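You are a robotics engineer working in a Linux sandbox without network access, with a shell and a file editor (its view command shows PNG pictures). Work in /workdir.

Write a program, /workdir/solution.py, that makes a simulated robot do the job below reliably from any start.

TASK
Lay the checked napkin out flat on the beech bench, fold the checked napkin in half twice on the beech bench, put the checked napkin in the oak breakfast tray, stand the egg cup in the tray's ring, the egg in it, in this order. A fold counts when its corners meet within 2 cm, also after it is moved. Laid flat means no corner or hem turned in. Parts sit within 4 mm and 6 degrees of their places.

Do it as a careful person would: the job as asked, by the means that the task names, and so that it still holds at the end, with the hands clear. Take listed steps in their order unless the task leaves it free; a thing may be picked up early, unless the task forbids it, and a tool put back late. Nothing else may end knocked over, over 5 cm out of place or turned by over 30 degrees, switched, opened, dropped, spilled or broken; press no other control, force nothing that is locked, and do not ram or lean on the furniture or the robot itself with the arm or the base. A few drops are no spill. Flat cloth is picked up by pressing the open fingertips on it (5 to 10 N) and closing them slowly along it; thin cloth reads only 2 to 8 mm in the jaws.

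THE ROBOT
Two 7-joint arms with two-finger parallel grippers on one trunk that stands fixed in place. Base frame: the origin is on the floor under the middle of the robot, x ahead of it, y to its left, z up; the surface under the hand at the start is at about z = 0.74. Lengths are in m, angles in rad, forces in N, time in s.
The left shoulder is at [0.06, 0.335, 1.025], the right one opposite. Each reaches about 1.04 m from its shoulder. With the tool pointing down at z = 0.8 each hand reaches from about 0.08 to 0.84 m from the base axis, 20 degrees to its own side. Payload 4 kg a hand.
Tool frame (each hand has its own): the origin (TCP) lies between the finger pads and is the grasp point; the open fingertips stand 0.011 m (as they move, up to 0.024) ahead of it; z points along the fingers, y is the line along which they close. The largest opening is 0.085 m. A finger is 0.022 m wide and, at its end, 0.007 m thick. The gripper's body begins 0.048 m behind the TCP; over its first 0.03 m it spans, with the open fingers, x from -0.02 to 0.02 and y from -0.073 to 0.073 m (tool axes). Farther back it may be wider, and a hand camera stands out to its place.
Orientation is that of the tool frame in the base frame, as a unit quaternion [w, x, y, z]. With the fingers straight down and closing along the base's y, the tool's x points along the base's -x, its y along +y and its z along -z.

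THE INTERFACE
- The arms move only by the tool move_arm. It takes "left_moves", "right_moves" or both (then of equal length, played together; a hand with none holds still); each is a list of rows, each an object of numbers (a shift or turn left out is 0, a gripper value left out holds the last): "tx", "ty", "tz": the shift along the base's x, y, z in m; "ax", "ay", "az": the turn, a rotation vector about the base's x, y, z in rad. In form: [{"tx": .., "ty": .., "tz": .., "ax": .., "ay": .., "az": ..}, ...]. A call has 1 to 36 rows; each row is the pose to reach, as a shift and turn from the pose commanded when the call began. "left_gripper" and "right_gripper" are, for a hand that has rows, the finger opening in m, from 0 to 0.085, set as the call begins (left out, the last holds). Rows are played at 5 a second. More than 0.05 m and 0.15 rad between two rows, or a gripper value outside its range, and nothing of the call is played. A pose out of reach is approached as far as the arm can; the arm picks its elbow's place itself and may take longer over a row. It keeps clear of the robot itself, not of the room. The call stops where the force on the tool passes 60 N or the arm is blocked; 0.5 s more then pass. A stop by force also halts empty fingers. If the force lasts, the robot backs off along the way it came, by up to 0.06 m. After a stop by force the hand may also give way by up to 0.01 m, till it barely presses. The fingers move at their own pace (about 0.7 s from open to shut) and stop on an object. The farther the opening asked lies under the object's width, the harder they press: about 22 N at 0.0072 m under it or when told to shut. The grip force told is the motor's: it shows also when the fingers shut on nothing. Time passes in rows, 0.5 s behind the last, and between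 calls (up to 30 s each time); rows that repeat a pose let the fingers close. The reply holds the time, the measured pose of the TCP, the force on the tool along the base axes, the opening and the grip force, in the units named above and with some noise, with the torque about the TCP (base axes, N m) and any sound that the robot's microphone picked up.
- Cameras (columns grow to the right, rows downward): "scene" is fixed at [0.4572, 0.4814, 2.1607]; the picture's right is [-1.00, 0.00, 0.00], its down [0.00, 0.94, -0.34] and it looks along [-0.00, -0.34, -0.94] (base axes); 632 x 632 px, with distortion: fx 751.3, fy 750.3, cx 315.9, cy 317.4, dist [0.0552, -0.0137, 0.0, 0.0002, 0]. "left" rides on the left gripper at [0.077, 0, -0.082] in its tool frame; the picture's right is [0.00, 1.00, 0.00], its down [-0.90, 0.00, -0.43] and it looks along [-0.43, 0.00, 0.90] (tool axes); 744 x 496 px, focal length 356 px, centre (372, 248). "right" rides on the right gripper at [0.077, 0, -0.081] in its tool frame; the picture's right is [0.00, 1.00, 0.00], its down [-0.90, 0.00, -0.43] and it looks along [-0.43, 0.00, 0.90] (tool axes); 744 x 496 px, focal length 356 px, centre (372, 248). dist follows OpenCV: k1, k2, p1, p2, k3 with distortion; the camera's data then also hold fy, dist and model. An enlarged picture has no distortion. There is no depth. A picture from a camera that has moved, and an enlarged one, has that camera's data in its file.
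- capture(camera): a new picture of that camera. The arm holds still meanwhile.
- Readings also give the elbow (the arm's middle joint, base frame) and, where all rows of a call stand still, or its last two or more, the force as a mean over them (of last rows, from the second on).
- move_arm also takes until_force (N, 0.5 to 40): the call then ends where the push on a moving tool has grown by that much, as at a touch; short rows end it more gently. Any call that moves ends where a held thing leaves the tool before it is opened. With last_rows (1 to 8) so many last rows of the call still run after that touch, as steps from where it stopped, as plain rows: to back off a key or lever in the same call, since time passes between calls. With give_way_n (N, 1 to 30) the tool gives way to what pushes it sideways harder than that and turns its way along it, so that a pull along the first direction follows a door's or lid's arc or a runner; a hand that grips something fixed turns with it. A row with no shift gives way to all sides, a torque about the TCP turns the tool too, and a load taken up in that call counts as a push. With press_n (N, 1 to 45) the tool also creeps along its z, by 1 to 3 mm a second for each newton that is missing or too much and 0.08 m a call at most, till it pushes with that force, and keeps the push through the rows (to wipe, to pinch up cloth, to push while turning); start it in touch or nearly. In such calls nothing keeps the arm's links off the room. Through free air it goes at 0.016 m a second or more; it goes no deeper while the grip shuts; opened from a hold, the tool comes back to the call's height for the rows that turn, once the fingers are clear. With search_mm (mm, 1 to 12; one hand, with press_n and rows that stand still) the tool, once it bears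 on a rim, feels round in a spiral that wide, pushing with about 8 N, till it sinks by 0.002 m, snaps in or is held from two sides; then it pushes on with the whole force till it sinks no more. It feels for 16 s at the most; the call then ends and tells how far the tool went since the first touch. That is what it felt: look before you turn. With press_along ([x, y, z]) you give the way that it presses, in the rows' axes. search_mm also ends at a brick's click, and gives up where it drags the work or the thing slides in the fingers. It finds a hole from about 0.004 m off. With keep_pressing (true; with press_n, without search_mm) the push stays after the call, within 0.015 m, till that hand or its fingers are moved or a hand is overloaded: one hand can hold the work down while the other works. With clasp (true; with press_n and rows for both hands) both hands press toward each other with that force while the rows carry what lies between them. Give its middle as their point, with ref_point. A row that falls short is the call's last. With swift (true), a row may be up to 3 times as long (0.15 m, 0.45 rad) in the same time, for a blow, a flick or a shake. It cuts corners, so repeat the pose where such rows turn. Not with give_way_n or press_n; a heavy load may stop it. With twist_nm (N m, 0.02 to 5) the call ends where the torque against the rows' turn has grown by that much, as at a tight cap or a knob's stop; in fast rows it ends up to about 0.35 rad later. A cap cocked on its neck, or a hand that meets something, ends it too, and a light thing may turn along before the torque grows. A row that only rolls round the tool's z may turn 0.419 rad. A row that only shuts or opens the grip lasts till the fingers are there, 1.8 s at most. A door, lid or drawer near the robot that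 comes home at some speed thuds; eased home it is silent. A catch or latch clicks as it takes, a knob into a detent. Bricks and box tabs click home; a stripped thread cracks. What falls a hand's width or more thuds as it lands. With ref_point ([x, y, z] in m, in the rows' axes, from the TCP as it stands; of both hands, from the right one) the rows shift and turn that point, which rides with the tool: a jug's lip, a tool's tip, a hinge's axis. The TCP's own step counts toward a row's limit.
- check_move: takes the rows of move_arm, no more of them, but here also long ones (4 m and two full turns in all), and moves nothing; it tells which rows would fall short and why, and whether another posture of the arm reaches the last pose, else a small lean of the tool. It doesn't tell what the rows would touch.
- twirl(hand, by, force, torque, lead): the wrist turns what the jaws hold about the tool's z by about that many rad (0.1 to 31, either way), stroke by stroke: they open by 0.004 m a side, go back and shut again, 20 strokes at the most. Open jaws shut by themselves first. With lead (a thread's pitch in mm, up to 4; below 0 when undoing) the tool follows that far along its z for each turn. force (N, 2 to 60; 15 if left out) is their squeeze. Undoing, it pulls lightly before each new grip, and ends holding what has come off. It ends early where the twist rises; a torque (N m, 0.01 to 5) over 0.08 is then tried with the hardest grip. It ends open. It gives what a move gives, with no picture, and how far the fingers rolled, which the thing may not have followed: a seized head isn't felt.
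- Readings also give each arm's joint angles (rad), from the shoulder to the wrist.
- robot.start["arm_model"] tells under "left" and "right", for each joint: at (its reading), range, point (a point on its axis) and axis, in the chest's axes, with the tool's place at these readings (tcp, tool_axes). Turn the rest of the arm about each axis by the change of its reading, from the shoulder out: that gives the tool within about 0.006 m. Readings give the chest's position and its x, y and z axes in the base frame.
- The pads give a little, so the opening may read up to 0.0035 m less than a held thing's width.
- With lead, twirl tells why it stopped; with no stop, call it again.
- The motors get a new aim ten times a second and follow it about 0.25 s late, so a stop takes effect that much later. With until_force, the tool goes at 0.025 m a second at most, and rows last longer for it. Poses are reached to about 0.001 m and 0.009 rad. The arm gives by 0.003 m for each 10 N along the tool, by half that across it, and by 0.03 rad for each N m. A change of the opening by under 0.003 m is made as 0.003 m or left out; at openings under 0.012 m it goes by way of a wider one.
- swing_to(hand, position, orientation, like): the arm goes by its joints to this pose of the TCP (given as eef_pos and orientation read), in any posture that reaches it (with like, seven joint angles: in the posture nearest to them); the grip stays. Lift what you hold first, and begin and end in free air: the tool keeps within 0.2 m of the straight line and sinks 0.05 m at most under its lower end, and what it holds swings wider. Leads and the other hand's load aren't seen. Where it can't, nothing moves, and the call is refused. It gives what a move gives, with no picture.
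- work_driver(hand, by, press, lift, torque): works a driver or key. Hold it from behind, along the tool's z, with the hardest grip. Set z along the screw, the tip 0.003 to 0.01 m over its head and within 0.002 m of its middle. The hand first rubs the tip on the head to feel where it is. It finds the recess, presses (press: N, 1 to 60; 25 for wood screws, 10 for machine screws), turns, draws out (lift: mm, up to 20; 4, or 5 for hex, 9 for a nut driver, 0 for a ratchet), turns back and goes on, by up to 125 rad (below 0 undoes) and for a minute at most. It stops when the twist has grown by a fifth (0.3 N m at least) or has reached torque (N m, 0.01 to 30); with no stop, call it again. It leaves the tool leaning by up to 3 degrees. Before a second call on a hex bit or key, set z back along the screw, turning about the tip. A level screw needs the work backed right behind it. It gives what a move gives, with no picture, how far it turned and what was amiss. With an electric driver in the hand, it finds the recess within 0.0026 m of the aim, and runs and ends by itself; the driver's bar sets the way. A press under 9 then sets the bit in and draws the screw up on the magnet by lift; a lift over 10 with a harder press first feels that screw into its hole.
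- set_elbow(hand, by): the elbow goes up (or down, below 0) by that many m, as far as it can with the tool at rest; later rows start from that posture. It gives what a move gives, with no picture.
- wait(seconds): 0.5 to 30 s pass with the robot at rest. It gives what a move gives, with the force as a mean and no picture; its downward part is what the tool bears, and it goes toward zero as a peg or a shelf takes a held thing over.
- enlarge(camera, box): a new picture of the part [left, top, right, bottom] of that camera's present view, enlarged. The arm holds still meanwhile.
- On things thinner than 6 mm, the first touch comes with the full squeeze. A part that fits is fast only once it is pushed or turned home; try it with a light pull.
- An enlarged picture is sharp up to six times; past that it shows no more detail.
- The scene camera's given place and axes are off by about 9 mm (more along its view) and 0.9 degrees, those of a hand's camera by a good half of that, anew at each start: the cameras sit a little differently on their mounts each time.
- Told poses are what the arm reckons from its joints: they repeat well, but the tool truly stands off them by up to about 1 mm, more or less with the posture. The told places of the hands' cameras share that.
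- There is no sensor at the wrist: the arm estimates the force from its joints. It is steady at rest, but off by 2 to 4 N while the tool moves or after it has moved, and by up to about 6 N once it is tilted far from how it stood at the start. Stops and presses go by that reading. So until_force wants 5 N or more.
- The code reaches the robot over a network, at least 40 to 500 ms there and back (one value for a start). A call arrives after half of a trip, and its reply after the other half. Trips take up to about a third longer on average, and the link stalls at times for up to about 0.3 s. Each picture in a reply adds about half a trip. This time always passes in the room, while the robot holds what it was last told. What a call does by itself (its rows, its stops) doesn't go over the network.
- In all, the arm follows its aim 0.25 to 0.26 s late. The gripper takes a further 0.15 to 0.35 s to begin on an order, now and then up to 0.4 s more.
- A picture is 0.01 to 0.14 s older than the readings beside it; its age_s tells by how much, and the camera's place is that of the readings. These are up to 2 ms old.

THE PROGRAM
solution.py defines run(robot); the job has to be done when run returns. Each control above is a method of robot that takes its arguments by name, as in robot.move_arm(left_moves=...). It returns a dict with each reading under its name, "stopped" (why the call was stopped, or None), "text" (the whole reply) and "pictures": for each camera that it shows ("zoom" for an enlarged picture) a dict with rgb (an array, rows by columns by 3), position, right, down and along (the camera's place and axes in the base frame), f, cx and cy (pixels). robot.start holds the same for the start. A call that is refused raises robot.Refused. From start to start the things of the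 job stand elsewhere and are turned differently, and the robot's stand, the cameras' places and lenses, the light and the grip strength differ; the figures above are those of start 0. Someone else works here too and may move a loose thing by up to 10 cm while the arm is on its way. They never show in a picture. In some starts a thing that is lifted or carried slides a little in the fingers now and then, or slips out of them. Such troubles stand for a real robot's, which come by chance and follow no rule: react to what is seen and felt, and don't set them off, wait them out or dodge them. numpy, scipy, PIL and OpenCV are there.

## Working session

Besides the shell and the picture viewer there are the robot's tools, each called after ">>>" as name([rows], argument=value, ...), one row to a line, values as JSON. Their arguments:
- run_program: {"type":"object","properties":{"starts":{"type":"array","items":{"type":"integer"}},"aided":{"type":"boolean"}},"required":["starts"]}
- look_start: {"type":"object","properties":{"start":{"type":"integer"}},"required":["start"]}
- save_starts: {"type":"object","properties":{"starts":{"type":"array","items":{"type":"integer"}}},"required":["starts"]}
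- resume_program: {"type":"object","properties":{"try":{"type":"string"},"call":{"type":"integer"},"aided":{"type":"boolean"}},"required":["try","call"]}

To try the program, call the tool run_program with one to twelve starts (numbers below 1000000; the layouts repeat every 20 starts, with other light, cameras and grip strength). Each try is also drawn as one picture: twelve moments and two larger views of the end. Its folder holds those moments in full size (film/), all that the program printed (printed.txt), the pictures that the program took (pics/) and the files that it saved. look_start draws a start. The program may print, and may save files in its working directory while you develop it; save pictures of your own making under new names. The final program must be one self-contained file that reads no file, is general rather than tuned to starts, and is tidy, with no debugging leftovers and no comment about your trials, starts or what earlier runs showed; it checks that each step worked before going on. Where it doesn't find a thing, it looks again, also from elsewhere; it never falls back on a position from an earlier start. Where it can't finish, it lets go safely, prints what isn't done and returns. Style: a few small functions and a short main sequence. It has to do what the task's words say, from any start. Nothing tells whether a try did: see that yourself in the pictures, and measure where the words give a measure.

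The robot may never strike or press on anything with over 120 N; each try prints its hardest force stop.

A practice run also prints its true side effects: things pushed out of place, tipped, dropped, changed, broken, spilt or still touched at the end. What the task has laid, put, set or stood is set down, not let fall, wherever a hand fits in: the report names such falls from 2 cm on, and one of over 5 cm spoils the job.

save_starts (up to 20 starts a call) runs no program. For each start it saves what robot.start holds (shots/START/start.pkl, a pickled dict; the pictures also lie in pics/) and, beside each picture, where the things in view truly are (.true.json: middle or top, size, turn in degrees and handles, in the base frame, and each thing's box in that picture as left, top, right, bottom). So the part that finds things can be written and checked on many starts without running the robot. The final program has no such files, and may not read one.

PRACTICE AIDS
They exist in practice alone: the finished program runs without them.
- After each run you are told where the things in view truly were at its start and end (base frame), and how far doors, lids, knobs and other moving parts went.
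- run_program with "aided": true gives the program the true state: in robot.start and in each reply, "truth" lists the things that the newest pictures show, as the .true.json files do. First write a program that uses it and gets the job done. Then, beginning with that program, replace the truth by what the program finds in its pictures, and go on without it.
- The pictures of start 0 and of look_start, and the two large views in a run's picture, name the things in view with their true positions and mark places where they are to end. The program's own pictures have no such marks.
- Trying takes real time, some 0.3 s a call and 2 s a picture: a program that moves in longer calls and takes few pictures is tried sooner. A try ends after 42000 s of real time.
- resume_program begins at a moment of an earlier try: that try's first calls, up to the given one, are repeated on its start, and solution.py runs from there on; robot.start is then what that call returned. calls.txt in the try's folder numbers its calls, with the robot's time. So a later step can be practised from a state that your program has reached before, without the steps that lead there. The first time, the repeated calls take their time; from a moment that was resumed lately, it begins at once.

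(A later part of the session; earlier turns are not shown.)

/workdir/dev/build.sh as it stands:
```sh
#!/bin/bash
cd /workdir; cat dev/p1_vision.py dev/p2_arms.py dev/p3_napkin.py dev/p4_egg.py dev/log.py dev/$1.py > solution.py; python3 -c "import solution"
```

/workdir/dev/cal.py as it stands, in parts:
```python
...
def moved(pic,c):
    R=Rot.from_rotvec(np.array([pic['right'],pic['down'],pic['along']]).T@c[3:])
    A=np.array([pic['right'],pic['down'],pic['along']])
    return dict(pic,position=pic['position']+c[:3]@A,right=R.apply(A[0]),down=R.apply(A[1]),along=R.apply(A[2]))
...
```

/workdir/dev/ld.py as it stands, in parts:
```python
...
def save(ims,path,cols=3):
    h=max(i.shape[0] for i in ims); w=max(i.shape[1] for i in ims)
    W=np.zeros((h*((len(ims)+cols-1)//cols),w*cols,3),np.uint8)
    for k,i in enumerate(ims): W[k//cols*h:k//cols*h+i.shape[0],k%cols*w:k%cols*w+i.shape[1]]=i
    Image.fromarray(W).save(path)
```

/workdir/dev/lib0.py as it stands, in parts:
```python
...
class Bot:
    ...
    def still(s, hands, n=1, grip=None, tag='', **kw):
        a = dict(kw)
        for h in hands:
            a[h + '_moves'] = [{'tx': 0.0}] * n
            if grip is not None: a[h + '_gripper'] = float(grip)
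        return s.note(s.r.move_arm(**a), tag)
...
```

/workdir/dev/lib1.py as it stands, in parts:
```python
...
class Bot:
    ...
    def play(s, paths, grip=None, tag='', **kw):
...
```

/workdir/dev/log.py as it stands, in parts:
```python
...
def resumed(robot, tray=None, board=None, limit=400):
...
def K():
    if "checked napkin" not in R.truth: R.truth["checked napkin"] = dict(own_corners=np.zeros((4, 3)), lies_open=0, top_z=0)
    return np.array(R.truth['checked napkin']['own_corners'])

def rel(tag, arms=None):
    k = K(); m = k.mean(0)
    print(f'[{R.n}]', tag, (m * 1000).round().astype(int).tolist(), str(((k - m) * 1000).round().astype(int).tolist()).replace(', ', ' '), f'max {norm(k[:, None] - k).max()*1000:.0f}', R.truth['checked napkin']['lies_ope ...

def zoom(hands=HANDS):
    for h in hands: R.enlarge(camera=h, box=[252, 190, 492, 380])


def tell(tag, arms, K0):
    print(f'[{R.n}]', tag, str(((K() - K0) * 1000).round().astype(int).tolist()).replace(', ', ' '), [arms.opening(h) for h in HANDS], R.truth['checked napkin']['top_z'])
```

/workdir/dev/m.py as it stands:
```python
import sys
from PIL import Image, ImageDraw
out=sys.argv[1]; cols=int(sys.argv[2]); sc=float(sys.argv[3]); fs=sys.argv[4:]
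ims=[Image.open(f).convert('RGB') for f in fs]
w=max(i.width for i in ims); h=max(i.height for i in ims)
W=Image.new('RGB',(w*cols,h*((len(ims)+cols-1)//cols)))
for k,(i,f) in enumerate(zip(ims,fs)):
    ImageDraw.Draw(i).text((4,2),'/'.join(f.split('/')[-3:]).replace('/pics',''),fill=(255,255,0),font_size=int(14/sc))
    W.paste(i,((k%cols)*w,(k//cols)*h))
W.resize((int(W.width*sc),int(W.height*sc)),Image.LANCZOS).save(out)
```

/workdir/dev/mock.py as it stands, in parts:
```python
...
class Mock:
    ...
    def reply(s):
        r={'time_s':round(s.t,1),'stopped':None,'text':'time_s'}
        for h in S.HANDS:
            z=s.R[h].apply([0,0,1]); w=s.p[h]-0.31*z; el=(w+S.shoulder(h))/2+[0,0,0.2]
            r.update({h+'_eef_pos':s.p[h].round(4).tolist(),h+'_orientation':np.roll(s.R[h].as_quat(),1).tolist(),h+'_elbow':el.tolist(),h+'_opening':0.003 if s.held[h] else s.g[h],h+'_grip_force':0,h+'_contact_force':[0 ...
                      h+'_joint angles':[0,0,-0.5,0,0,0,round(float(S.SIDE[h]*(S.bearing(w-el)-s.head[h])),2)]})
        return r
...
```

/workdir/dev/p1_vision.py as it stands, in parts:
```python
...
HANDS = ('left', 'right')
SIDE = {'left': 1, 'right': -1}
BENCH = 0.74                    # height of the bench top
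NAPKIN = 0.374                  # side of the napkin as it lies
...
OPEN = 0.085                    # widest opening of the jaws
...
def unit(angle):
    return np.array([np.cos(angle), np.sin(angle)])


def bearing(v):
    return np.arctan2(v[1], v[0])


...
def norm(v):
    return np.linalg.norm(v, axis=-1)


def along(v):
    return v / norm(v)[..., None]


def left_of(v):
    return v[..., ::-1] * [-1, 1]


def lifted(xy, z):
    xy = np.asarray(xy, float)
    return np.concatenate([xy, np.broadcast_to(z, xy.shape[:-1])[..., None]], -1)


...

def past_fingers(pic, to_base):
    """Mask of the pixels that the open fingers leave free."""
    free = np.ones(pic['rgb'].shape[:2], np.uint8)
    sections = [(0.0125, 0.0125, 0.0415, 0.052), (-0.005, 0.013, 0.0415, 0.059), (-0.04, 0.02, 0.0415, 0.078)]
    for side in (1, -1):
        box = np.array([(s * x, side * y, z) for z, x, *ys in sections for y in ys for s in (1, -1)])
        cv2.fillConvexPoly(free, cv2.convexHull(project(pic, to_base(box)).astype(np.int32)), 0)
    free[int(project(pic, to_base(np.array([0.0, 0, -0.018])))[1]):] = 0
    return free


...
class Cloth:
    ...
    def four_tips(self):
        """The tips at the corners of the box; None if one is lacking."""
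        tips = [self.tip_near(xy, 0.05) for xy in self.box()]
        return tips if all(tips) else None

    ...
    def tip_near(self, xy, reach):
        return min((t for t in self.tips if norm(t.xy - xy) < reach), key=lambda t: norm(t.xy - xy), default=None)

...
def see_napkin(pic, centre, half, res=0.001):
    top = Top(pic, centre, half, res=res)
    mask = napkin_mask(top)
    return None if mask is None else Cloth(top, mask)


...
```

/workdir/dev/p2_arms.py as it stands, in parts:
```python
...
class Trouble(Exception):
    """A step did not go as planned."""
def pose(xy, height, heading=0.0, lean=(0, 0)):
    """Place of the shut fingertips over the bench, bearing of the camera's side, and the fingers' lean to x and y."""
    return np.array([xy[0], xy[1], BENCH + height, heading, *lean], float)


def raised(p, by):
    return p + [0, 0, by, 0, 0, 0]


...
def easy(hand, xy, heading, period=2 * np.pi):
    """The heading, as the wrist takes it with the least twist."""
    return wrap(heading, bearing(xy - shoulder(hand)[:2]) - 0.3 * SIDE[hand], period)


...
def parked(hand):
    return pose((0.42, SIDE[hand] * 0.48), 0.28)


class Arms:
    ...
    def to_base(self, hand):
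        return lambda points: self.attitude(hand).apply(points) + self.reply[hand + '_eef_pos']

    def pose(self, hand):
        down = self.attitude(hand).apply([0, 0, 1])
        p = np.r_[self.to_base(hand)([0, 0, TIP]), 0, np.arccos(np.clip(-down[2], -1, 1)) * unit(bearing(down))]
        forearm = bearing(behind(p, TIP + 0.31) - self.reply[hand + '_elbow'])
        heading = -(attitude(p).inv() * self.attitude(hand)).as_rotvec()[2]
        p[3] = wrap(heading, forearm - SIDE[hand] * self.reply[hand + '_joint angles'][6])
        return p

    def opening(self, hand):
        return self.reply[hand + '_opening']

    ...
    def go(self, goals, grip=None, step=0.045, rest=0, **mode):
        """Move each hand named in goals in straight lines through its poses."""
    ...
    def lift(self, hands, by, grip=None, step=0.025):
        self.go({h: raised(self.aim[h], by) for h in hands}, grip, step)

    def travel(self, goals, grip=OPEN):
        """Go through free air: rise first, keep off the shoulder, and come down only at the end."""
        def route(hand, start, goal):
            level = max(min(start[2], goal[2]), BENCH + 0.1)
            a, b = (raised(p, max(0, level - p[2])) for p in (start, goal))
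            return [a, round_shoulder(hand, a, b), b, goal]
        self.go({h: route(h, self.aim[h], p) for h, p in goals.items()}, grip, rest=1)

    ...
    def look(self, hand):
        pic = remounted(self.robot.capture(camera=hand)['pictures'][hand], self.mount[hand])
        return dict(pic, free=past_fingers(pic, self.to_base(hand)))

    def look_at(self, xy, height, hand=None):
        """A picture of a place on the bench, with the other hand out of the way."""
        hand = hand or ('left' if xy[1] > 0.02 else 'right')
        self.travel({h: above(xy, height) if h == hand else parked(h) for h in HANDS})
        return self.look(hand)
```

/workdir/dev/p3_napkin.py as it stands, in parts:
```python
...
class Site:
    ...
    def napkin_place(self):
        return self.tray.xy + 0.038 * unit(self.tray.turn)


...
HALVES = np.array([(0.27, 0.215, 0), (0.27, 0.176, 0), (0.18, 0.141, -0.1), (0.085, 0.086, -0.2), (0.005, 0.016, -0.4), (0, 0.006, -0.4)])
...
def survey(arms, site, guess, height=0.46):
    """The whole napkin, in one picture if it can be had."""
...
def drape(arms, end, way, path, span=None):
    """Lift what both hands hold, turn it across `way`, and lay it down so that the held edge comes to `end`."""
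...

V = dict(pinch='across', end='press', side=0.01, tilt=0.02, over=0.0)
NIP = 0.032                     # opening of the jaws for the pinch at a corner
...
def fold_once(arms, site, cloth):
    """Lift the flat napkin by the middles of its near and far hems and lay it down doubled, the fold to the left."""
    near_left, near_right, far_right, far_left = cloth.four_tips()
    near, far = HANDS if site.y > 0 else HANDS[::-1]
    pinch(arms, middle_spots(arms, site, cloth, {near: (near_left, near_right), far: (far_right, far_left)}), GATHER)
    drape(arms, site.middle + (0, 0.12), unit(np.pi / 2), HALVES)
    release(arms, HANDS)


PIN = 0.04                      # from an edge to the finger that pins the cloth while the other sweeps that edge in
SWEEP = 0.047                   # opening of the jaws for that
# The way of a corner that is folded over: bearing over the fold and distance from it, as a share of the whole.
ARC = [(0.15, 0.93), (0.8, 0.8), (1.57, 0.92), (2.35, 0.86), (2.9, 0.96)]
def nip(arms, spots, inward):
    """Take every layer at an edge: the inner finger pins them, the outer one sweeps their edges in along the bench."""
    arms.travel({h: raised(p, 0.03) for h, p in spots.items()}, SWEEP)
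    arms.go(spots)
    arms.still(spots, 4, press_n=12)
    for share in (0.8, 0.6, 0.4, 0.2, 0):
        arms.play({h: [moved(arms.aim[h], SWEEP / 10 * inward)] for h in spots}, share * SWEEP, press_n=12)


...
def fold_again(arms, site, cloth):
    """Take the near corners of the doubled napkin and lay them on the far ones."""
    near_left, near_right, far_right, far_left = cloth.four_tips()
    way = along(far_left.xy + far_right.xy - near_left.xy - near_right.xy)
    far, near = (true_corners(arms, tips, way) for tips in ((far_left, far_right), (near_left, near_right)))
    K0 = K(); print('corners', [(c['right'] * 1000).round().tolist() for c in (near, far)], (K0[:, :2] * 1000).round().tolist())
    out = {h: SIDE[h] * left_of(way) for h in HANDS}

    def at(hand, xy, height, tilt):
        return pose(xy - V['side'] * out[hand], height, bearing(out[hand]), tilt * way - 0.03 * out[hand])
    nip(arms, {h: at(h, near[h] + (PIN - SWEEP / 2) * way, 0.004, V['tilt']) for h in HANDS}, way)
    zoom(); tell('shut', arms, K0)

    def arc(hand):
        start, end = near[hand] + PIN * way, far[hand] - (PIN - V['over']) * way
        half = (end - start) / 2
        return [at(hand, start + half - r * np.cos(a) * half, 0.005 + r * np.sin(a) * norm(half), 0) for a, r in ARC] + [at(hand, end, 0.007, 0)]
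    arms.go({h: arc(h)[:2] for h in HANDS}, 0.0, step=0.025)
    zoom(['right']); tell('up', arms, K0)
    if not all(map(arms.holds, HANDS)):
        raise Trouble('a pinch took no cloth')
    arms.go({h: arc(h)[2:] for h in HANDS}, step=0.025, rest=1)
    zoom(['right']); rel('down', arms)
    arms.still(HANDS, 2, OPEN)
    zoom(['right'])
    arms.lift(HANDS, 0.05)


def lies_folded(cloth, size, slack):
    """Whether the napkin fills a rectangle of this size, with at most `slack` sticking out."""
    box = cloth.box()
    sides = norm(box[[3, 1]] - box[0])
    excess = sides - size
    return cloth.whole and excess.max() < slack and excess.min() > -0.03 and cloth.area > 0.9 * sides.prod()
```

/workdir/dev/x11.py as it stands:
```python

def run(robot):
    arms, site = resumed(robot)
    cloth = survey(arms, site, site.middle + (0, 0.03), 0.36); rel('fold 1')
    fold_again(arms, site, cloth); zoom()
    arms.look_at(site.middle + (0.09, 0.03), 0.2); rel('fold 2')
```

>>> resume_program(try="065_start89", call=99, aided=true)

```text
start 89: the program ran to its end; ended at 300 s after 36 calls; force stops 0; side effects: none; picture: runs/071_start89/film.png
truly, at the start (base frame, m): checked napkin middle [0.645, -0.366, 0.758], its own corners [[0.687, -0.331, 0.741], [0.738, -0.406, 0.743], [0.624, -0.445, 0.74], [0.543, -0.239, 0.741]], 31% lying open; beech bench top [0.635, 0.09, 0.74], turned -90.0 degrees; oak breakfast tray top [0.493, 0.27, 0.746], turned -90.0 degrees; egg cup middle [0.345, -0.441, 0.771], turned 4.0 degrees; boiled egg middle [0.344, -0.361, 0.777], turned -2.0 degrees; egg board middle [0.343, -0.406, 0.752], turned -2.0 degrees; oak breakfast tray middle [0.455, 0.27, 0.751], turned -90.0 degrees
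truly, at the end (base frame, m): checked napkin middle [0.606, -0.046, 0.745], its own corners [[0.692, -0.131, 0.754], [0.649, -0.129, 0.757], [0.687, -0.136, 0.741], [0.685, -0.14, 0.741]], 24% lying open; beech bench top [0.635, 0.09, 0.74], turned -90.0 degrees; oak breakfast tray top [0.493, 0.27, 0.746], turned -90.0 degrees; egg cup middle [0.345, -0.441, 0.771], turned 4.0 degrees; boiled egg middle [0.344, -0.361, 0.777], turned -2.0 degrees; oak breakfast tray middle [0.455, 0.27, 0.751], turned -90.0 degrees; egg board middle [0.343, -0.406, 0.752], turned -2.0 degrees
site [(0.455, 0.277, 0.007), (0.342, -0.404, -0.042)]
[9] t=260 seen 0.50 [9] fold 1 [503, -136, 742] [[-184 1 2] [-188 4 -1] [185 -2 -1] [188 -3 0]] max 376 0.5 0.752 
corners [[316.0, -137.0], [693.0, -137.0]] [[319.0, -135.0], [315.0, -132.0], [688.0, -137.0], [691.0, -138.0]]
[25] shut [[37 2 3] [41 3 1] [-1 1 0] [-7 -2 1]] [0.0035, 0.004] 0.767
[27] up [[103 0 90] [107 1 88] [-1 1 0] [-8 -2 2]] [0.0029, 0.0029] 0.851
[29] down [668, -135, 745] [[-17 0 6] [-16 5 1] [18 0 -4] [16 -5 -4]] max 36 0.24 0.771 [0.0029, 0.0029]
[36] fold 2 [678, -134, 748] [[14 3 6] [-29 5 9] [9 -2 -7] [7 -6 -7]] max 43 0.24 0.772
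```

```bash
cd /workdir; D=$(ls -d runs/* | tail -1)/pics; python3 dev/m.py /tmp/a.png 4 0.42 $(ls $D/*.png | tail -8)
```

```text
(no output)
```

View /tmp/a.png

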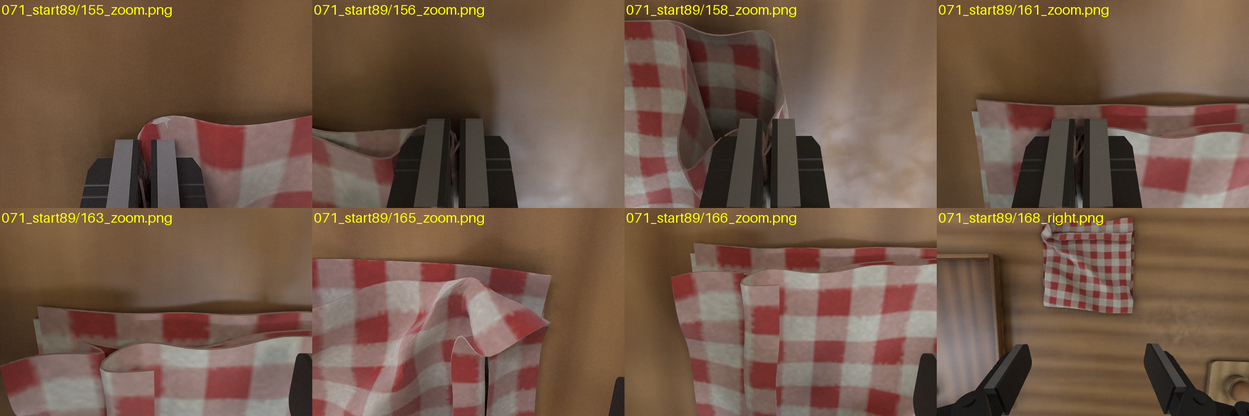

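```bash
cd /workdir; python3 - <<'EOF'
s=open('dev/p3_napkin.py').read()
s=s.replace('''    for share in (0.8, 0.6, 0.4, 0.2, 0):
        arms.play({h: [moved(arms.aim[h], SWEEP / 10 * inward)] for h in spots}, share * SWEEP, press_n=12)
''','''    for share in (1, 0.8, 0.6, 0.4, 0.2, 0):
        arms.play({h: [moved(arms.aim[h], SWEEP / 10 * (0.5 if share in (0, 1) else 1) * inward)] for h in spots}, share * SWEEP, press_n=12)
''')
s=s.replace('''    arms.still(HANDS, 2, OPEN)
    zoom(['right'])
    arms.lift(HANDS, 0.05)
''','''    ends = {h: arc(h)[-1] for h in HANDS}
    arms.still(HANDS, 2, 0.04)
    zoom(['right']); rel('open', arms)
    arms.go({h: [raised(moved(p, ahead * way), up) for ahead, up in V['flip']] for h, p in ends.items()}, step=0.01)
    zoom(['right'])
    arms.lift(HANDS, 0.05)
''')
s=s.replace("over=0.0)","over=0.0, flip=[(0.01, -0.002), (0.021, -0.001), (0.028, 0.007), (0.039, 0.013), (0.054, 0.013)])")
open('dev/p3_napkin.py','w').write(s)
EOF
dev/build.sh x11
```

```text
(no output)
```

>>> resume_program(try="065_start89", call=99, aided=true)

```text
start 89: the program ran to its end; ended at 305 s after 39 calls; force stops 0; side effects: none; picture: runs/072_start89/film.png
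truly, at the start (base frame, m): checked napkin middle [0.645, -0.366, 0.758], its own corners [[0.687, -0.331, 0.741], [0.738, -0.406, 0.743], [0.624, -0.445, 0.74], [0.543, -0.239, 0.741]], 31% lying open; beech bench top [0.635, 0.09, 0.74], turned -90.0 degrees; oak breakfast tray top [0.493, 0.27, 0.746], turned -90.0 degrees; egg cup middle [0.345, -0.441, 0.771], turned 4.0 degrees; boiled egg middle [0.344, -0.361, 0.777], turned -2.0 degrees; egg board middle [0.343, -0.406, 0.752], turned -2.0 degrees; oak breakfast tray middle [0.455, 0.27, 0.751], turned -90.0 degrees
truly, at the end (base frame, m): checked napkin middle [0.6, -0.046, 0.742], its own corners [[0.687, -0.137, 0.752], [0.675, -0.132, 0.759], [0.682, -0.139, 0.741], [0.686, -0.14, 0.743]], 26% lying open; beech bench top [0.635, 0.09, 0.74], turned -90.0 degrees; oak breakfast tray top [0.493, 0.27, 0.746], turned -90.0 degrees; egg cup middle [0.345, -0.441, 0.771], turned 4.0 degrees; boiled egg middle [0.344, -0.361, 0.777], turned -2.0 degrees; oak breakfast tray middle [0.455, 0.27, 0.751], turned -90.0 degrees; egg board middle [0.343, -0.406, 0.752], turned -2.0 degrees
site [(0.455, 0.277, 0.007), (0.342, -0.404, -0.035)]
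[9] t=260 seen 0.51 [9] fold 1 [503, -136, 742] [[-184 1 2] [-188 4 -1] [185 -2 -1] [188 -3 0]] max 376 0.5 0.752 
corners [[316.0, -136.0], [693.0, -137.0]] [[319.0, -135.0], [315.0, -132.0], [688.0, -137.0], [691.0, -138.0]]
[26] shut [[35 2 2] [39 2 1] [0 0 0] [0 0 0]] [0.0077, 0.0045] 0.768
[28] up [[103 -1 90] [107 0 89] [0 0 0] [0 0 0]] [0.0072, 0.0029] 0.852
[30] down [667, -136, 747] [[-15 2 5] [-15 5 0] [13 -3 -6] [17 -4 0]] max 33 0.25 0.772 [0.0072, 0.0029]
[32] open [674, -134, 756] [[-2 3 16] [-18 7 8] [9 -5 -13] [13 -6 -9]] max 38 0.25 0.771 [0.04, 0.04]
[39] fold 2 [682, -137, 749] [[5 0 3] [-7 5 10] [0 -2 -8] [4 -3 -6]] max 21 0.26 0.759
```

```bash
cd /workdir; D=$(ls -d runs/* | tail -1)/pics; python3 dev/m.py /tmp/a.png 4 0.42 $(ls $D/*.png | tail -8)
```

```text
(no output)
```

View /tmp/a.png

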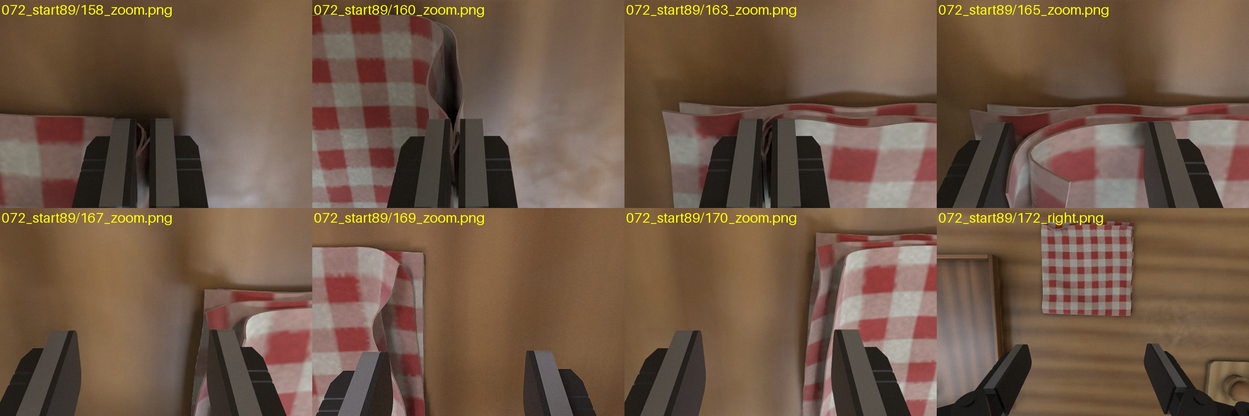

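```bash
cd /workdir; python3 - <<'EOF'
s=open('dev/p1_vision.py').read()
s=s.replace('''def past_fingers(pic, to_base):
    """Mask of the pixels that the open fingers leave free."""
    free = np.ones(pic['rgb'].shape[:2], np.uint8)
    sections = [(0.0125, 0.0125, 0.0415, 0.052), (-0.005, 0.013, 0.0415, 0.059), (-0.04, 0.02, 0.0415, 0.078)]
    for side in (1, -1):
        box = np.array([(s * x, side * y, z) for z, x, *ys in sections for y in ys for s in (1, -1)])
''','''def past_fingers(pic, to_base, opening=OPEN):
    """Mask of the pixels that the fingers leave free."""
    free, shut = np.ones(pic['rgb'].shape[:2], np.uint8), 1 - opening / OPEN
    sections = [(0.0125, 0.0125, 0.0415, 0.052), (-0.005, 0.013, 0.0415, 0.059), (-0.04, 0.02, 0.0415, 0.078)]
    for side in (1, -1):
        box = np.array([(s * x, side * (y - 0.0415 * shut), z + 0.013 * shut) for z, x, *ys in sections for y in ys for s in (1, -1)])
''')
open('dev/p1_vision.py','w').write(s)
s=open('dev/p2_arms.py').read()
s=s.replace("past_fingers(pic, self.to_base(hand)))","past_fingers(pic, self.to_base(hand), self.opening(hand)))")
open('dev/p2_arms.py','w').write(s)
s=open('dev/p3_napkin.py').read()
a=s.index('# The way of a corner'); b=s.index('def lies_folded')
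s=s[:a]+'''FLIP = [(0.01, -0.002), (0.021, -0.001), (0.028, 0.007), (0.039, 0.013), (0.054, 0.013)]     # ahead and up


def nip(arms, corners, inward):
    """Take every layer at an edge, by its two corners: the inner fingers pin the layers, the outer ones sweep their edges in."""
    spots = {h: at_corner(corners, h, (PIN - SWEEP / 2) * inward, 0.004, V['tilt'] * inward) for h in HANDS}
    arms.travel({h: raised(p, 0.03) for h, p in spots.items()}, SWEEP)
    arms.go(spots)
    arms.still(spots, 4, press_n=12)
    for share, shift in ((1, 0.05), (0.8, 0.1), (0.6, 0.1), (0.4, 0.1), (0.2, 0.1), (0, 0.05)):
        arms.play({h: [moved(arms.aim[h], shift * SWEEP * inward)] for h in HANDS}, share * SWEEP, press_n=12)


def at_corner(corners, hand, shift, height, lean=0):
    """A pose by a hand's corner of an edge, with the jaws across that edge and the camera on the outer side."""
    out = along(2 * corners[hand] - corners['left'] - corners['right'])
    heading = easy(hand, corners[hand], bearing(out))
    return pose(corners[hand] + shift - V['side'] * out, height, heading, lean - 0.03 * out)


def see_corners(arms, guesses, reach):
    """The corner near each guess, as that hand sees it from where it is."""
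    found = {}
    for hand, xy in guesses.items():
        view = see_napkin(arms.look(hand), xy, 0.12)
        found[hand] = view and view.tip_near(xy, reach)
    if not all(found.values()):
        raise Trouble('a corner is not where it was')
    return {h: tip.xy for h, tip in found.items()}


def close_corners(arms, left, right):
    """Bring the open hands over two corners, and see exactly where these are."""
    corners = {'left': left, 'right': right}
    arms.travel({h: at_corner(corners, h, 0.1 * (left + right - 2 * corners[h]), 0.11) for h in HANDS})
    return see_corners(arms, corners, 0.025)


def fold_again(arms, site, cloth):
    """Take the near corners of the doubled napkin, draw it level with its place in the tray, and lay them on the far ones."""
    near_left, near_right, far_right, far_left = (t.xy for t in cloth.four_tips())
    way = along(far_left + far_right - near_left - near_right)
    near = close_corners(arms, near_left, near_right)
    K0 = K(); nip(arms, near, way); zoom(['right']); tell('shut', arms, K0)
    fold = (site.napkin_place() - near['left']) @ way - NAPKIN / 2
    rise = [(PIN + 0.005, 0.03), (fold - 0.075, 0.14), (fold, 0.137), (fold + 0.062, 0.112)]
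    arms.go({h: [at_corner(near, h, ahead * way, up) for ahead, up in rise] for h in HANDS}, 0.0, step=0.025, rest=2)
    if not all(map(arms.holds, HANDS)):
        raise Trouble('a pinch took no cloth')
    far = see_corners(arms, {h: xy + (fold + NAPKIN / 2) * way for h, xy in near.items()}, 0.05)
    tell('up', arms, K0); print('far', (far['right'] * 1000).round(), (K()[:, :2] * 1000).round().tolist(), site.napkin_place() + (NAPKIN / 2, 0))
    way = along(left_of(far['right'] - far['left']))
    lay = [(-0.095, 0.09), (-0.05, 0.038), (-PIN, 0.007)]
    arms.go({h: [at_corner(far, h, ahead * way, up) for ahead, up in lay] for h in HANDS}, step=0.025, rest=1)
    zoom(['right']); rel('down', arms)
    arms.still(HANDS, 2, 0.04)
    arms.go({h: [at_corner(far, h, (ahead - PIN) * way, 0.007 + up) for ahead, up in FLIP] for h in HANDS}, step=0.01)
    zoom(['right']); rel('flipped', arms)
    arms.lift(HANDS, -0.012)
    arms.still(HANDS, 4, press_n=6)
    zoom(['right']); rel('patted', arms)
    arms.lift(HANDS, 0.05, 0.044)


'''+s[b:]
s=s.replace("over=0.0, flip=[(0.01, -0.002), (0.021, -0.001), (0.028, 0.007), (0.039, 0.013), (0.054, 0.013)])","over=0.0)")
s=s.replace("drape(arms, site.middle + (0, 0.12), unit(np.pi / 2), HALVES)","drape(arms, np.array([site.middle[0], min(site.y + 0.12, 0.17)]), unit(np.pi / 2), HALVES)")
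open('dev/p3_napkin.py','w').write(s)
open('dev/x11.py','w').write('''
def run(robot):
    arms, site = resumed(robot)
    cloth = survey(arms, site, site.middle + (0, 0.03), 0.36); rel('fold 1')
    fold_again(arms, site, cloth); zoom()
    arms.look_at(np.array([site.napkin_place()[0], site.y + 0.03]), 0.2); rel('fold 2')
''')
EOF
dev/build.sh x11
```

```text
(no output)
```

>>> resume_program(try="065_start100", call=116, aided=true)

```text
start 100: the program ran to its end; ended at 306 s after 40 calls; force stops 0; side effects: none; picture: runs/073_start100/film.png
truly, at the start (base frame, m): checked napkin middle [0.657, -0.38, 0.758], its own corners [[0.707, -0.352, 0.74], [0.75, -0.432, 0.742], [0.629, -0.442, 0.74], [0.566, -0.248, 0.741]], 27% lying open; beech bench top [0.685, 0.14, 0.74], turned -90.0 degrees; oak breakfast tray top [0.543, 0.32, 0.746], turned -90.0 degrees; egg cup middle [0.405, -0.386, 0.771], turned 0.0 degrees; boiled egg middle [0.405, -0.296, 0.777], turned 0.0 degrees; egg board middle [0.405, -0.341, 0.752], turned 0.0 degrees; oak breakfast tray middle [0.505, 0.32, 0.751], turned -90.0 degrees
truly, at the end (base frame, m): checked napkin middle [0.461, 0.0, 0.744], its own corners [[0.562, -0.081, 0.746], [0.537, -0.072, 0.748], [0.556, -0.081, 0.741], [0.552, -0.089, 0.743]], 26% lying open; beech bench top [0.685, 0.14, 0.74], turned -90.0 degrees; oak breakfast tray top [0.543, 0.32, 0.746], turned -90.0 degrees; egg cup middle [0.405, -0.386, 0.771], turned 0.0 degrees; boiled egg middle [0.405, -0.296, 0.777], turned 0.0 degrees; oak breakfast tray middle [0.505, 0.32, 0.751], turned -90.0 degrees; egg board middle [0.405, -0.341, 0.752], turned 0.0 degrees
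site [(0.5, 0.322, 0.007), (0.404, -0.341, 0.0)]
[11] t=271 seen 0.50 [11] fold 1 [517, -72, 742] [[-191 -1 1] [-186 0 -1] [191 4 -1] [187 -4 -1]] max 382 0.51 0.753 
[24] shut [[39 12 19] [35 10 8] [-1 0 0] [-1 0 0]] [0.0024, 0.0024] 0.764
[27] up [[85 8 129] [80 6 118] [-159 -20 0] [-161 -20 0]] [0.0024, 0.0024] 0.872
far [546. -95.] [[411.0, -65.0], [411.0, -66.0], [549.0, -88.0], [543.0, -96.0]] [0.72501302 0.32228005]
[29] down [530, -85, 752] [[-23 2 16] [-23 1 3] [26 3 -11] [22 -5 -10]] max 56 0.25 0.768 [0.0024, 0.0024]
[32] flipped [552, -81, 745] [[9 0 3] [-14 9 4] [4 0 -4] [0 -8 -2]] max 25 0.26 0.76 [0.0403, 0.0403]
[35] patted [552, -81, 743] [[10 0 1] [-15 9 3] [4 0 -2] [0 -8 -1]] max 27 0.26 0.76 [0.0403, 0.0403]
[40] fold 2 [552, -81, 744] [[10 0 2] [-15 9 4] [4 0 -3] [0 -8 -1]] max 27 0.26 0.76
```

```bash
cd /workdir; D=$(ls -d runs/* | tail -1)/pics; python3 dev/m.py /tmp/a.png 5 0.36 $(ls $D/*.png | tail -9)
```

```text
(no output)
```

View /tmp/a.png

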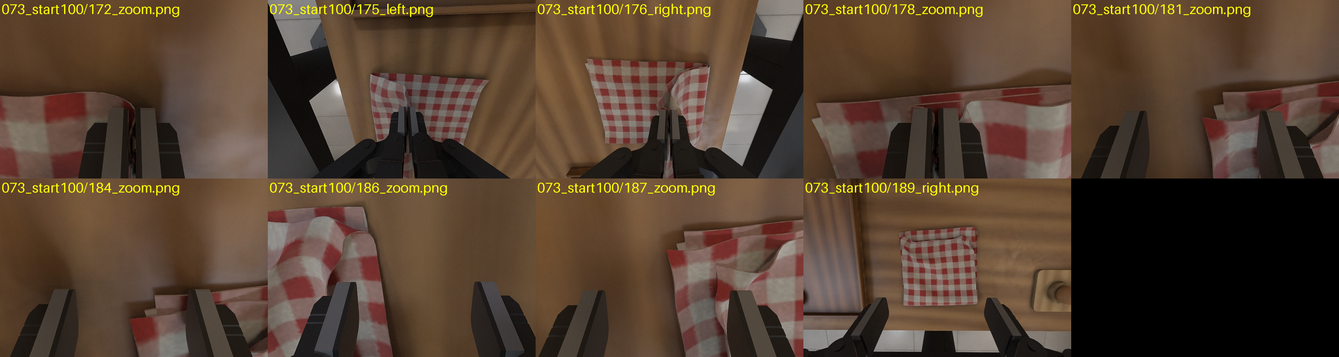

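```bash
cd /workdir; python3 - <<'EOF'
s=open('dev/p3_napkin.py').read()
a=s.index('def fold_again'); b=s.index('def lies_folded')
s=s[:a]+'''def iron(arms, edge, outward, inset=0.0):
    """Stroke the cloth out to an edge near its corners: the inner fingers pin it, the outer ones open away from them."""
    spots = {h: at_corner(edge, h, -0.058 * outward + inset * along(edge['left'] + edge['right'] - 2 * edge[h]), 0.006, 0.01 * outward) for h in HANDS}
    arms.go({h: [raised(arms.aim[h], 0.03), raised(p, 0.03)] for h, p in spots.items()})
    arms.go({h: raised(p, 0.028) for h, p in spots.items()}, 0.0, rest=1)
    arms.go(spots)
    arms.still(HANDS, 3, press_n=6)
    for opening in np.linspace(0.0125, 0.0625, 5):
        arms.play({h: [moved(arms.aim[h], 0.00625 * outward)] for h in HANDS}, opening, press_n=6)


def fold_again(arms, site, cloth):
    """Take the near corners of the doubled napkin, draw it level with its place in the tray, and lay them on the far ones."""
    near_left, near_right, far_right, far_left = (t.xy for t in cloth.four_tips())
    way = along(far_left + far_right - near_left - near_right)
    near = close_corners(arms, near_left, near_right)
    K0 = K(); nip(arms, near, way); zoom(['right']); tell('shut', arms, K0)
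    fold = (site.napkin_place() - near['left']) @ way - NAPKIN / 4
    rise = [(PIN + 0.005, 0.03), (fold - 0.075, 0.14), (fold, 0.137), (fold + 0.062, 0.105)]
    arms.go({h: [at_corner(near, h, ahead * way, up) for ahead, up in rise] for h in HANDS}, 0.0, step=0.025, rest=2)
    if not all(map(arms.holds, HANDS)):
        raise Trouble('a pinch took no cloth')
    far = {h: xy + (fold + NAPKIN / 2) * way for h, xy in near.items()}
    for reach, ahead, up in ((0.05, -0.068, 0.045), (0.02, -PIN, 0.007)):
        far = see_corners(arms, far, reach)
        print('far', (far['right'] * 1000).round(), (K()[:, :2] * 1000).round().tolist(), site.napkin_place() + (NAPKIN / 4, 0))
        way = along(left_of(far['right'] - far['left']))
        arms.go({h: at_corner(far, h, ahead * way, up) for h in HANDS}, step=0.02, rest=1)
    zoom(['right']); rel('down', arms)
    arms.still(HANDS, 2, 0.04)
    arms.go({h: [at_corner(far, h, (ahead - PIN) * way, 0.007 + up) for ahead, up in FLIP] for h in HANDS}, step=0.01)
    zoom(['right']); rel('flipped', arms)
    for inset in (0.02, 0):
        iron(arms, far, way, inset); zoom(['right']); rel('ironed', arms)
    arms.lift(HANDS, 0.05, 0.066)


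def carry(arms, site, cloth):
    """Take the folded napkin by the edge that faces the tray, and draw it over the rim to its place."""
    near_left, _, _, far_left = cloth.box()
    edge = close_corners(arms, far_left, near_left)
    way, across = along(left_of(edge['left'] - edge['right'])), unit(site.tray.turn)
    K0 = K(); nip(arms, edge, -way); zoom(); tell('nipped', arms, K0)
    arms.go({h: [at_corner(edge, h, ahead * way, up) for ahead, up in ((-PIN, 0.02), (-0.02, 0.045))] for h in HANDS}, 0.0, step=0.015)
    if not all(map(arms.holds, HANDS)):
        raise Trouble('a pinch took no cloth')
    way, half = left_of(across), norm(edge['left'] - edge['right']) / 2
    goal = {h: site.napkin_place() + NAPKIN / 4 * way + SIDE[h] * half * across for h in HANDS}
    for ahead, up in ((-0.2, 0.045), (-0.12, 0.04), (-0.07, 0.032), (-PIN, 0.02)):
        arms.go({h: at_corner(goal, h, ahead * way, up) for h in HANDS}, step=0.02); arms.look('left'); rel('carry', arms)
    zoom()
    arms.still(HANDS, 2, 0.03)
    arms.lift(HANDS, 0.06)


'''+s[b:]
open('dev/p3_napkin.py','w').write(s)
open('dev/x11.py','w').write('''
def run(robot):
    arms, site = resumed(robot)
    cloth = survey(arms, site, site.middle + (0, 0.03), 0.36); rel('fold 1')
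    fold_again(arms, site, cloth)
    cloth = survey(arms, site, np.array([site.napkin_place()[0], site.y + 0.03]), 0.24); rel('fold 2')
    carry(arms, site, cloth)
    arms.look_at(site.napkin_place(), 0.2); rel('in tray')
''')
EOF
dev/build.sh x11
```

```text
(no output)
```

>>> resume_program(try="065_start100", call=116, aided=true)

```text
start 100: the program ran to its end; ended at 367 s after 87 calls; force stops 0; side effects: none; picture: runs/074_start100/film.png
truly, at the start (base frame, m): checked napkin middle [0.657, -0.38, 0.758], its own corners [[0.707, -0.352, 0.74], [0.75, -0.432, 0.742], [0.629, -0.442, 0.74], [0.566, -0.248, 0.741]], 27% lying open; beech bench top [0.685, 0.14, 0.74], turned -90.0 degrees; oak breakfast tray top [0.543, 0.32, 0.746], turned -90.0 degrees; egg cup middle [0.405, -0.386, 0.771], turned 0.0 degrees; boiled egg middle [0.405, -0.296, 0.777], turned 0.0 degrees; egg board middle [0.405, -0.341, 0.752], turned 0.0 degrees; oak breakfast tray middle [0.505, 0.32, 0.751], turned -90.0 degrees
truly, at the end (base frame, m): checked napkin middle [0.532, 0.316, 0.749], its own corners [[0.629, 0.228, 0.749], [0.456, 0.376, 0.755], [0.624, 0.213, 0.747], [0.627, 0.215, 0.748]], 26% lying open; beech bench top [0.685, 0.14, 0.74], turned -90.0 degrees; oak breakfast tray top [0.543, 0.32, 0.746], turned -90.0 degrees; egg cup middle [0.405, -0.386, 0.771], turned 0.0 degrees; boiled egg middle [0.405, -0.296, 0.777], turned 0.0 degrees; oak breakfast tray middle [0.505, 0.32, 0.751], turned -90.0 degrees; egg board middle [0.405, -0.341, 0.752], turned 0.0 degrees
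site [(0.5, 0.325, 0.007), (0.404, -0.342, 0.0)]
[11] t=272 seen 0.50 [11] fold 1 [517, -72, 742] [[-191 -1 1] [-186 0 -1] [191 4 -1] [187 -4 -1]] max 382 0.51 0.753 
[24] shut [[39 18 13] [30 6 -1] [0 0 0] [0 0 0]] [0.0024, 0.0019] 0.767
far [645. -75.] [[503.0, -59.0], [414.0, 81.0], [648.0, -68.0], [643.0, -76.0]] [0.63149209 0.32525897]
far [646. -74.] [[577.0, -58.0], [461.0, 79.0], [648.0, -68.0], [643.0, -76.0]] [0.63149209 0.32525897]
[32] down [592, -30, 750] [[13 -28 12] [-122 110 4] [56 -38 -9] [52 -45 -9]] max 233 0.26 0.77 [0.0024, 0.0019]
[35] flipped [600, -31, 746] [[37 -31 1] [-130 111 7] [48 -37 -5] [44 -44 -4]] max 233 0.26 0.762 [0.0403, 0.0401]
[45] ironed [609, -33, 744] [[40 -33 -2] [-134 109 9] [48 -34 -3] [45 -41 -3]] max 234 0.26 0.762 [0.0629, 0.0624]
[55] ironed [623, -31, 744] [[42 -32 -2] [-137 104 8] [49 -32 -4] [46 -41 -4]] max 234 0.26 0.762 [0.0629, 0.0624]
[58] t=329 seen 0.25 [58] fold 2 [623, -31, 744] [[42 -32 -2] [-137 104 8] [49 -32 -4] [46 -41 -4]] max 234 0.26 0.762 
[72] nipped [[0 -1 0] [2 2 -11] [-1 -3 0] [0 0 0]] [0.0029, 0.0024] 0.778
[75] carry [592, 107, 752] [[43 -31 -9] [-134 106 31] [46 -35 -11] [44 -40 -10]] max 234 0.23 0.822 [0.0024, 0.0019]
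[77] carry [590, 189, 753] [[45 -27 -2] [-133 103 26] [43 -38 -12] [45 -37 -12]] max 230 0.23 0.817 [0.0024, 0.0019]
[79] carry [586, 234, 765] [[45 -30 -8] [-130 108 5] [40 -39 2] [43 -38 1]] max 226 0.23 0.809 [0.0024, 0.0019]
[81] carry [584, 257, 750] [[45 -29 -2] [-128 115 8] [40 -44 -3] [43 -42 -2]] max 232 0.24 0.797 [0.0024, 0.0019]
[87] in tray [584, 258, 750] [[45 -30 -1] [-128 118 5] [40 -45 -3] [43 -43 -2]] max 235 0.26 0.77
```

```bash
cd /workdir; D=$(ls -d runs/* | tail -1)/pics; python3 dev/m.py /tmp/a.png 4 0.4 $(ls $D/*.png | tail -16)
```

```text
(no output)
```

View /tmp/a.png

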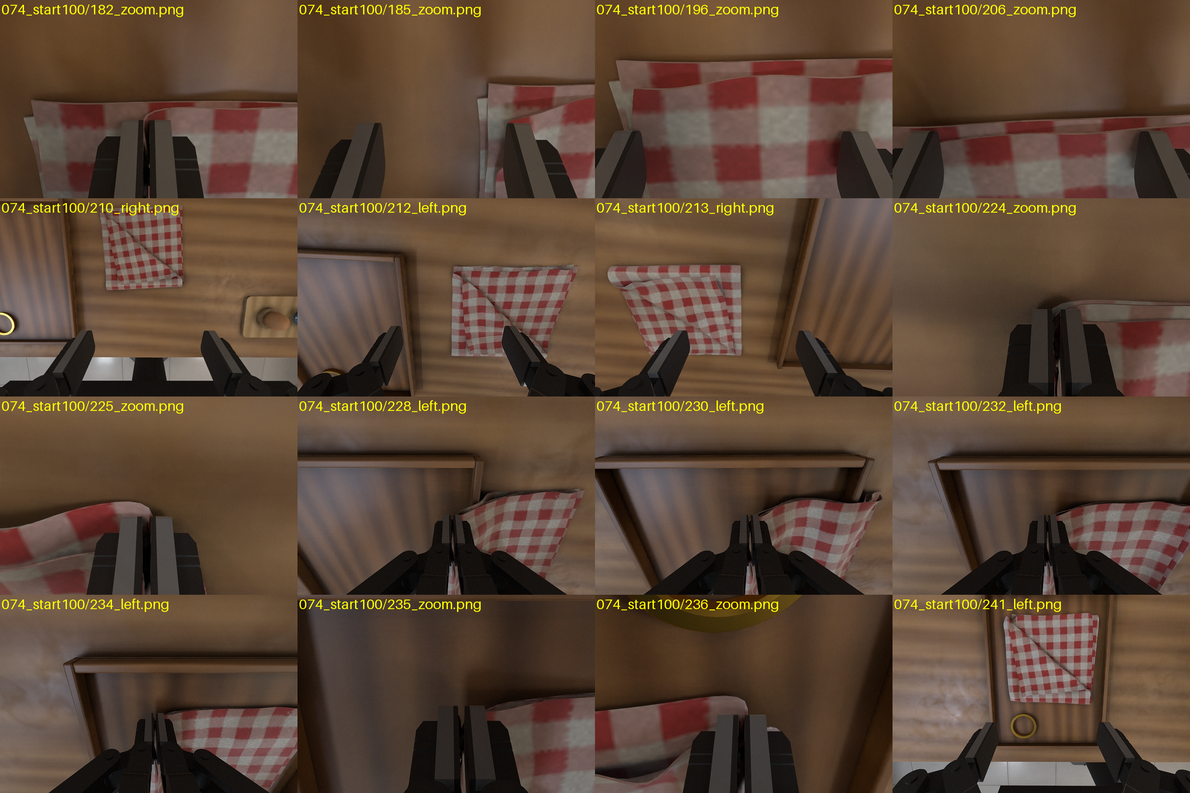

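```bash
cd /workdir; cat > dev/x12.py <<'EOF'

def run(robot):
    arms, site = resumed(robot, (0.5, 0.323, 0.007), (0.404, -0.342, 0.0))
    arms.travel({'left': parked('left')}); h = 'right'
    trials = [(0.010, 0.02, 12, 0.04), (0.010, 0.02, 12, 0.04), (0.024, 0.02, 12, 0.04), (0.024, 0.02, 12, 0.04), (0.010, 0.035, 20, 0.044), (0.010, 0.035, 20, 0.044), (0.024, 0.035, 20, 0.044), (0.024, 0.035, 20, 0.044)]
    for n, (side, tilt, force, pin) in enumerate(trials):
        K0 = K(); pair = [0, 1] if n % 2 == 0 else [3, 2]; inward = unit(np.pi * (n % 2)); o = pin + 0.007
        c = np.array([(K0[pair, 0] * inward[0]).min() * inward[0], K0[pair, 1].min()])
        print('trial', n, side, tilt, force, pin, 'top, low', ((K0[pair] - lifted(c, BENCH)) * 1000).round().astype(int).tolist())
        p = pose(c + (0, side) + (pin - o / 2) * inward, 0.004, -np.pi / 2, tilt * inward)
        arms.travel({h: raised(p, 0.03)}, o); arms.go({h: p}); arms.still([h], 4, press_n=force)
        lean = arms.pose(h)[4:].round(3); log = []
        for share, shift in ((1, 0.05), (0.8, 0.1), (0.6, 0.1), (0.4, 0.1), (0.2, 0.1), (0, 0.05)):
            arms.play({h: [moved(arms.aim[h], shift * o * inward)]}, share * o, press_n=force)
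            log.append((arms.reply[h + '_moment'][1], round((arms.pose(h)[2] - BENCH) * 1000, 1), round(arms.pose(h)[4], 3)))
            if share in (0.6, 0.2): zoom([h])
        show = lambda tag: print('  ', tag, ((K() - K0)[pair] * 1000).round().astype(int).tolist(), arms.opening(h), end='')
        print('  ', lean, str(np.array(log).tolist()).replace(', ', ' ')); show('shut'); a = pose(c + (0, side) + pin * inward, 0, p[3])
        arms.go({h: raised(moved(a, 0.02 * inward), 0.06)}, 0.0, step=0.015); zoom([h]); show('up')
        arms.go({h: raised(moved(a, -0.002 * inward), 0.006)}, step=0.015)
        arms.go({h: raised(moved(a, -0.03 * inward), 0.006)}, 0.06, step=0.015); arms.lift([h], 0.04); show('back')
        q = pose(c + (0, 0.012) + 0.058 * inward, 0.005, p[3])
        arms.go({h: [raised(q, 0.04), raised(q, 0.03)]}, 0.0, rest=1); arms.go({h: q}); arms.still([h], 3, press_n=6)
        for opening in np.linspace(0.02, 0.06, 3): arms.play({h: [moved(arms.aim[h], -0.01 * inward)]}, opening, press_n=6)
        arms.lift([h], 0.04, 0.064); show('ironed'); print()
EOF
dev/build.sh x12
```

```text
(no output)
```

>>> resume_program(try="065_start100", call=116, aided=true)

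```text
start 100: the program crashed; ended at 379 s after 108 calls; force stops 1, the hardest at 77 N; side effects: napkin is still touched; picture: runs/075_start100/film.png
truly, at the start (base frame, m): checked napkin middle [0.657, -0.38, 0.758], its own corners [[0.707, -0.352, 0.74], [0.75, -0.432, 0.742], [0.629, -0.442, 0.74], [0.566, -0.248, 0.741]], 27% lying open; beech bench top [0.685, 0.14, 0.74], turned -90.0 degrees; oak breakfast tray top [0.543, 0.32, 0.746], turned -90.0 degrees; egg cup middle [0.405, -0.386, 0.771], turned 0.0 degrees; boiled egg middle [0.405, -0.296, 0.777], turned 0.0 degrees; egg board middle [0.405, -0.341, 0.752], turned 0.0 degrees; oak breakfast tray middle [0.505, 0.32, 0.751], turned -90.0 degrees
truly, at the end (base frame, m): checked napkin middle [0.441, -0.035, 0.742], its own corners [[0.288, -0.105, 0.742], [0.29, -0.103, 0.741], [0.624, -0.129, 0.741], [0.608, -0.152, 0.742]], 49% lying open; beech bench top [0.685, 0.14, 0.74], turned -90.0 degrees; oak breakfast tray top [0.543, 0.32, 0.746], turned -90.0 degrees; egg cup middle [0.405, -0.386, 0.771], turned 0.0 degrees; boiled egg middle [0.405, -0.296, 0.777], turned 0.0 degrees; egg board middle [0.405, -0.341, 0.752], turned 0.0 degrees; oak breakfast tray middle [0.505, 0.32, 0.751], turned -90.0 degrees
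   back [[14, 1, 1], [3, -2, 0]] 0.0605   ironed [[-47, 10, 0], [-48, -4, 0]] 0.0641
trial 1 0.01 0.02 12 0.04 top, low [[-28, 0, 1], [0, 21, 1]]
   [-0.024  0.007] [[0.38 -2.6 -0.021] [0.26 -1.5 -0.018] [0.41 -0.6 -0.018] [0.3 0.3 -0.017] [0.22 1.0 -0.013] [0.24 1.1 -0.014]]
   shut [[-7, 1, 2], [-35, 2, 0]] 0.006   up [[-35, -2, 62], [-62, 1, 55]] 0.0024   back [[4, -5, 4], [-9, -6, 0]] 0.06   ironed [[52, -1, 1], [29, -4, 0]] 0.0636
trial 2 0.024 0.02 12 0.04 top, low [[0, 0, 1], [4, 1, 1]]
   [0.025 0.003] [[0.35 -2.1 0.023] [0.01 -1.0 0.027] [0.09 -0.1 0.028] [-0.07 0.3 0.028] [0.06 1.0 0.031] [0.04 1.0 0.03]]
   shut [[29, 2, 13], [33, 6, 0]] 0.0072   up [[56, -2, 75], [55, 5, 56]] 0.0024   back [[3, -2, 10], [18, 7, 0]] 0.06   ironed [[-34, 5, -9], [-12, 5, 0]] 0.0636
trial 3 0.024 0.02 12 0.04 top, low [[-18, 0, 1], [0, 23, 1]]
   [-0.021  0.001] [[0.53 -2.6 -0.021] [0.39 -1.1 -0.021] [0.28 -0.4 -0.02] [0.31 0.7 -0.02] [0.5 1.1 -0.01] [0.31 1.2 -0.008]]
   shut [[-14, 4, 14], [-34, 1, 2]] 0.0024   up [[-46, 1, 68], [-65, -1, 56]] 0.0024   back [[-1, 2, 9], [-19, 1, 0]] 0.0605   ironed [[20, 1, 0], [15, 4, 0]] 0.0641
trial 4 0.01 0.035 20 0.044 top, low [[0, 0, 2], [27, 10, 1]]
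   [0.052 0.004] [[-0.27 -6.4 0.054] [0.61 -9.4 0.023] [1.23 -9.1 0.006] [1.16 -9.1 -0.008] [1.09 -9.3 -0.016] [0.95 -9.6 -0.018]]
   shut [[3, 1, -1], [-21, -7, 0]] 0.0401  [108] ['go'] stopped in row 3 (right hand): the force on the tool passed its limit  ['stops so far: 1, the hardest at 77 N']
Traceback (most recent call last):
  File "solution.py", line 1210, in run
    arms.go({h: raised(moved(a, 0.02 * inward), 0.06)}, 0.0, step=0.015); zoom([h]); show('up')
    ~~~~~~~^^^^^^^^^^^^^^^^^^^^^^^^^^^^^^^^^^^^^^^^^^^^^^^^^^^^^^^^^^^^^
  File "solution.py", line 489, in go
    self.play({h: np.stack([np.interp(times, marks, k) for k in way.T], 1) for h, way in ways.items()}, grip, **mode)
    ~~~~~~~~~^^^^^^^^^^^^^^^^^^^^^^^^^^^^^^^^^^^^^^^^^^^^^^^^^^^^^^^^^^^^^^^^^^^^^^^^^^^^^^^^^^^^^^^^^^^^^^^^^^^^^^^^
  File "solution.py", line 475, in play
    raise Trouble(self.reply['stopped'])
<run_path>.Trouble: stopped in row 3 (right hand): the force on the tool passed its limit at 77 N (the readings are from after the stop); the commanded pose is now the measured one
```

```bash
cd /workdir; D=$(ls -d runs/* | tail -1)/pics; python3 - <<EOF
import glob
from PIL import Image
fs=sorted(glob.glob('$D/*zoom.png'))[-24:]
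ims=[Image.open(f).convert('RGB') for f in fs]; w,h=ims[0].size
ims=[i.crop((int(w*.2),int(h*.25),int(w*.8),int(h*.95))).resize((230,210)) for i in ims]
W=Image.new('RGB',(230*6,210*4))
for k,i in enumerate(ims): W.paste(i,((k%6)*230,(k//6)*210))
W.save('/tmp/a.png')
EOF
```

```text
(no output)
```

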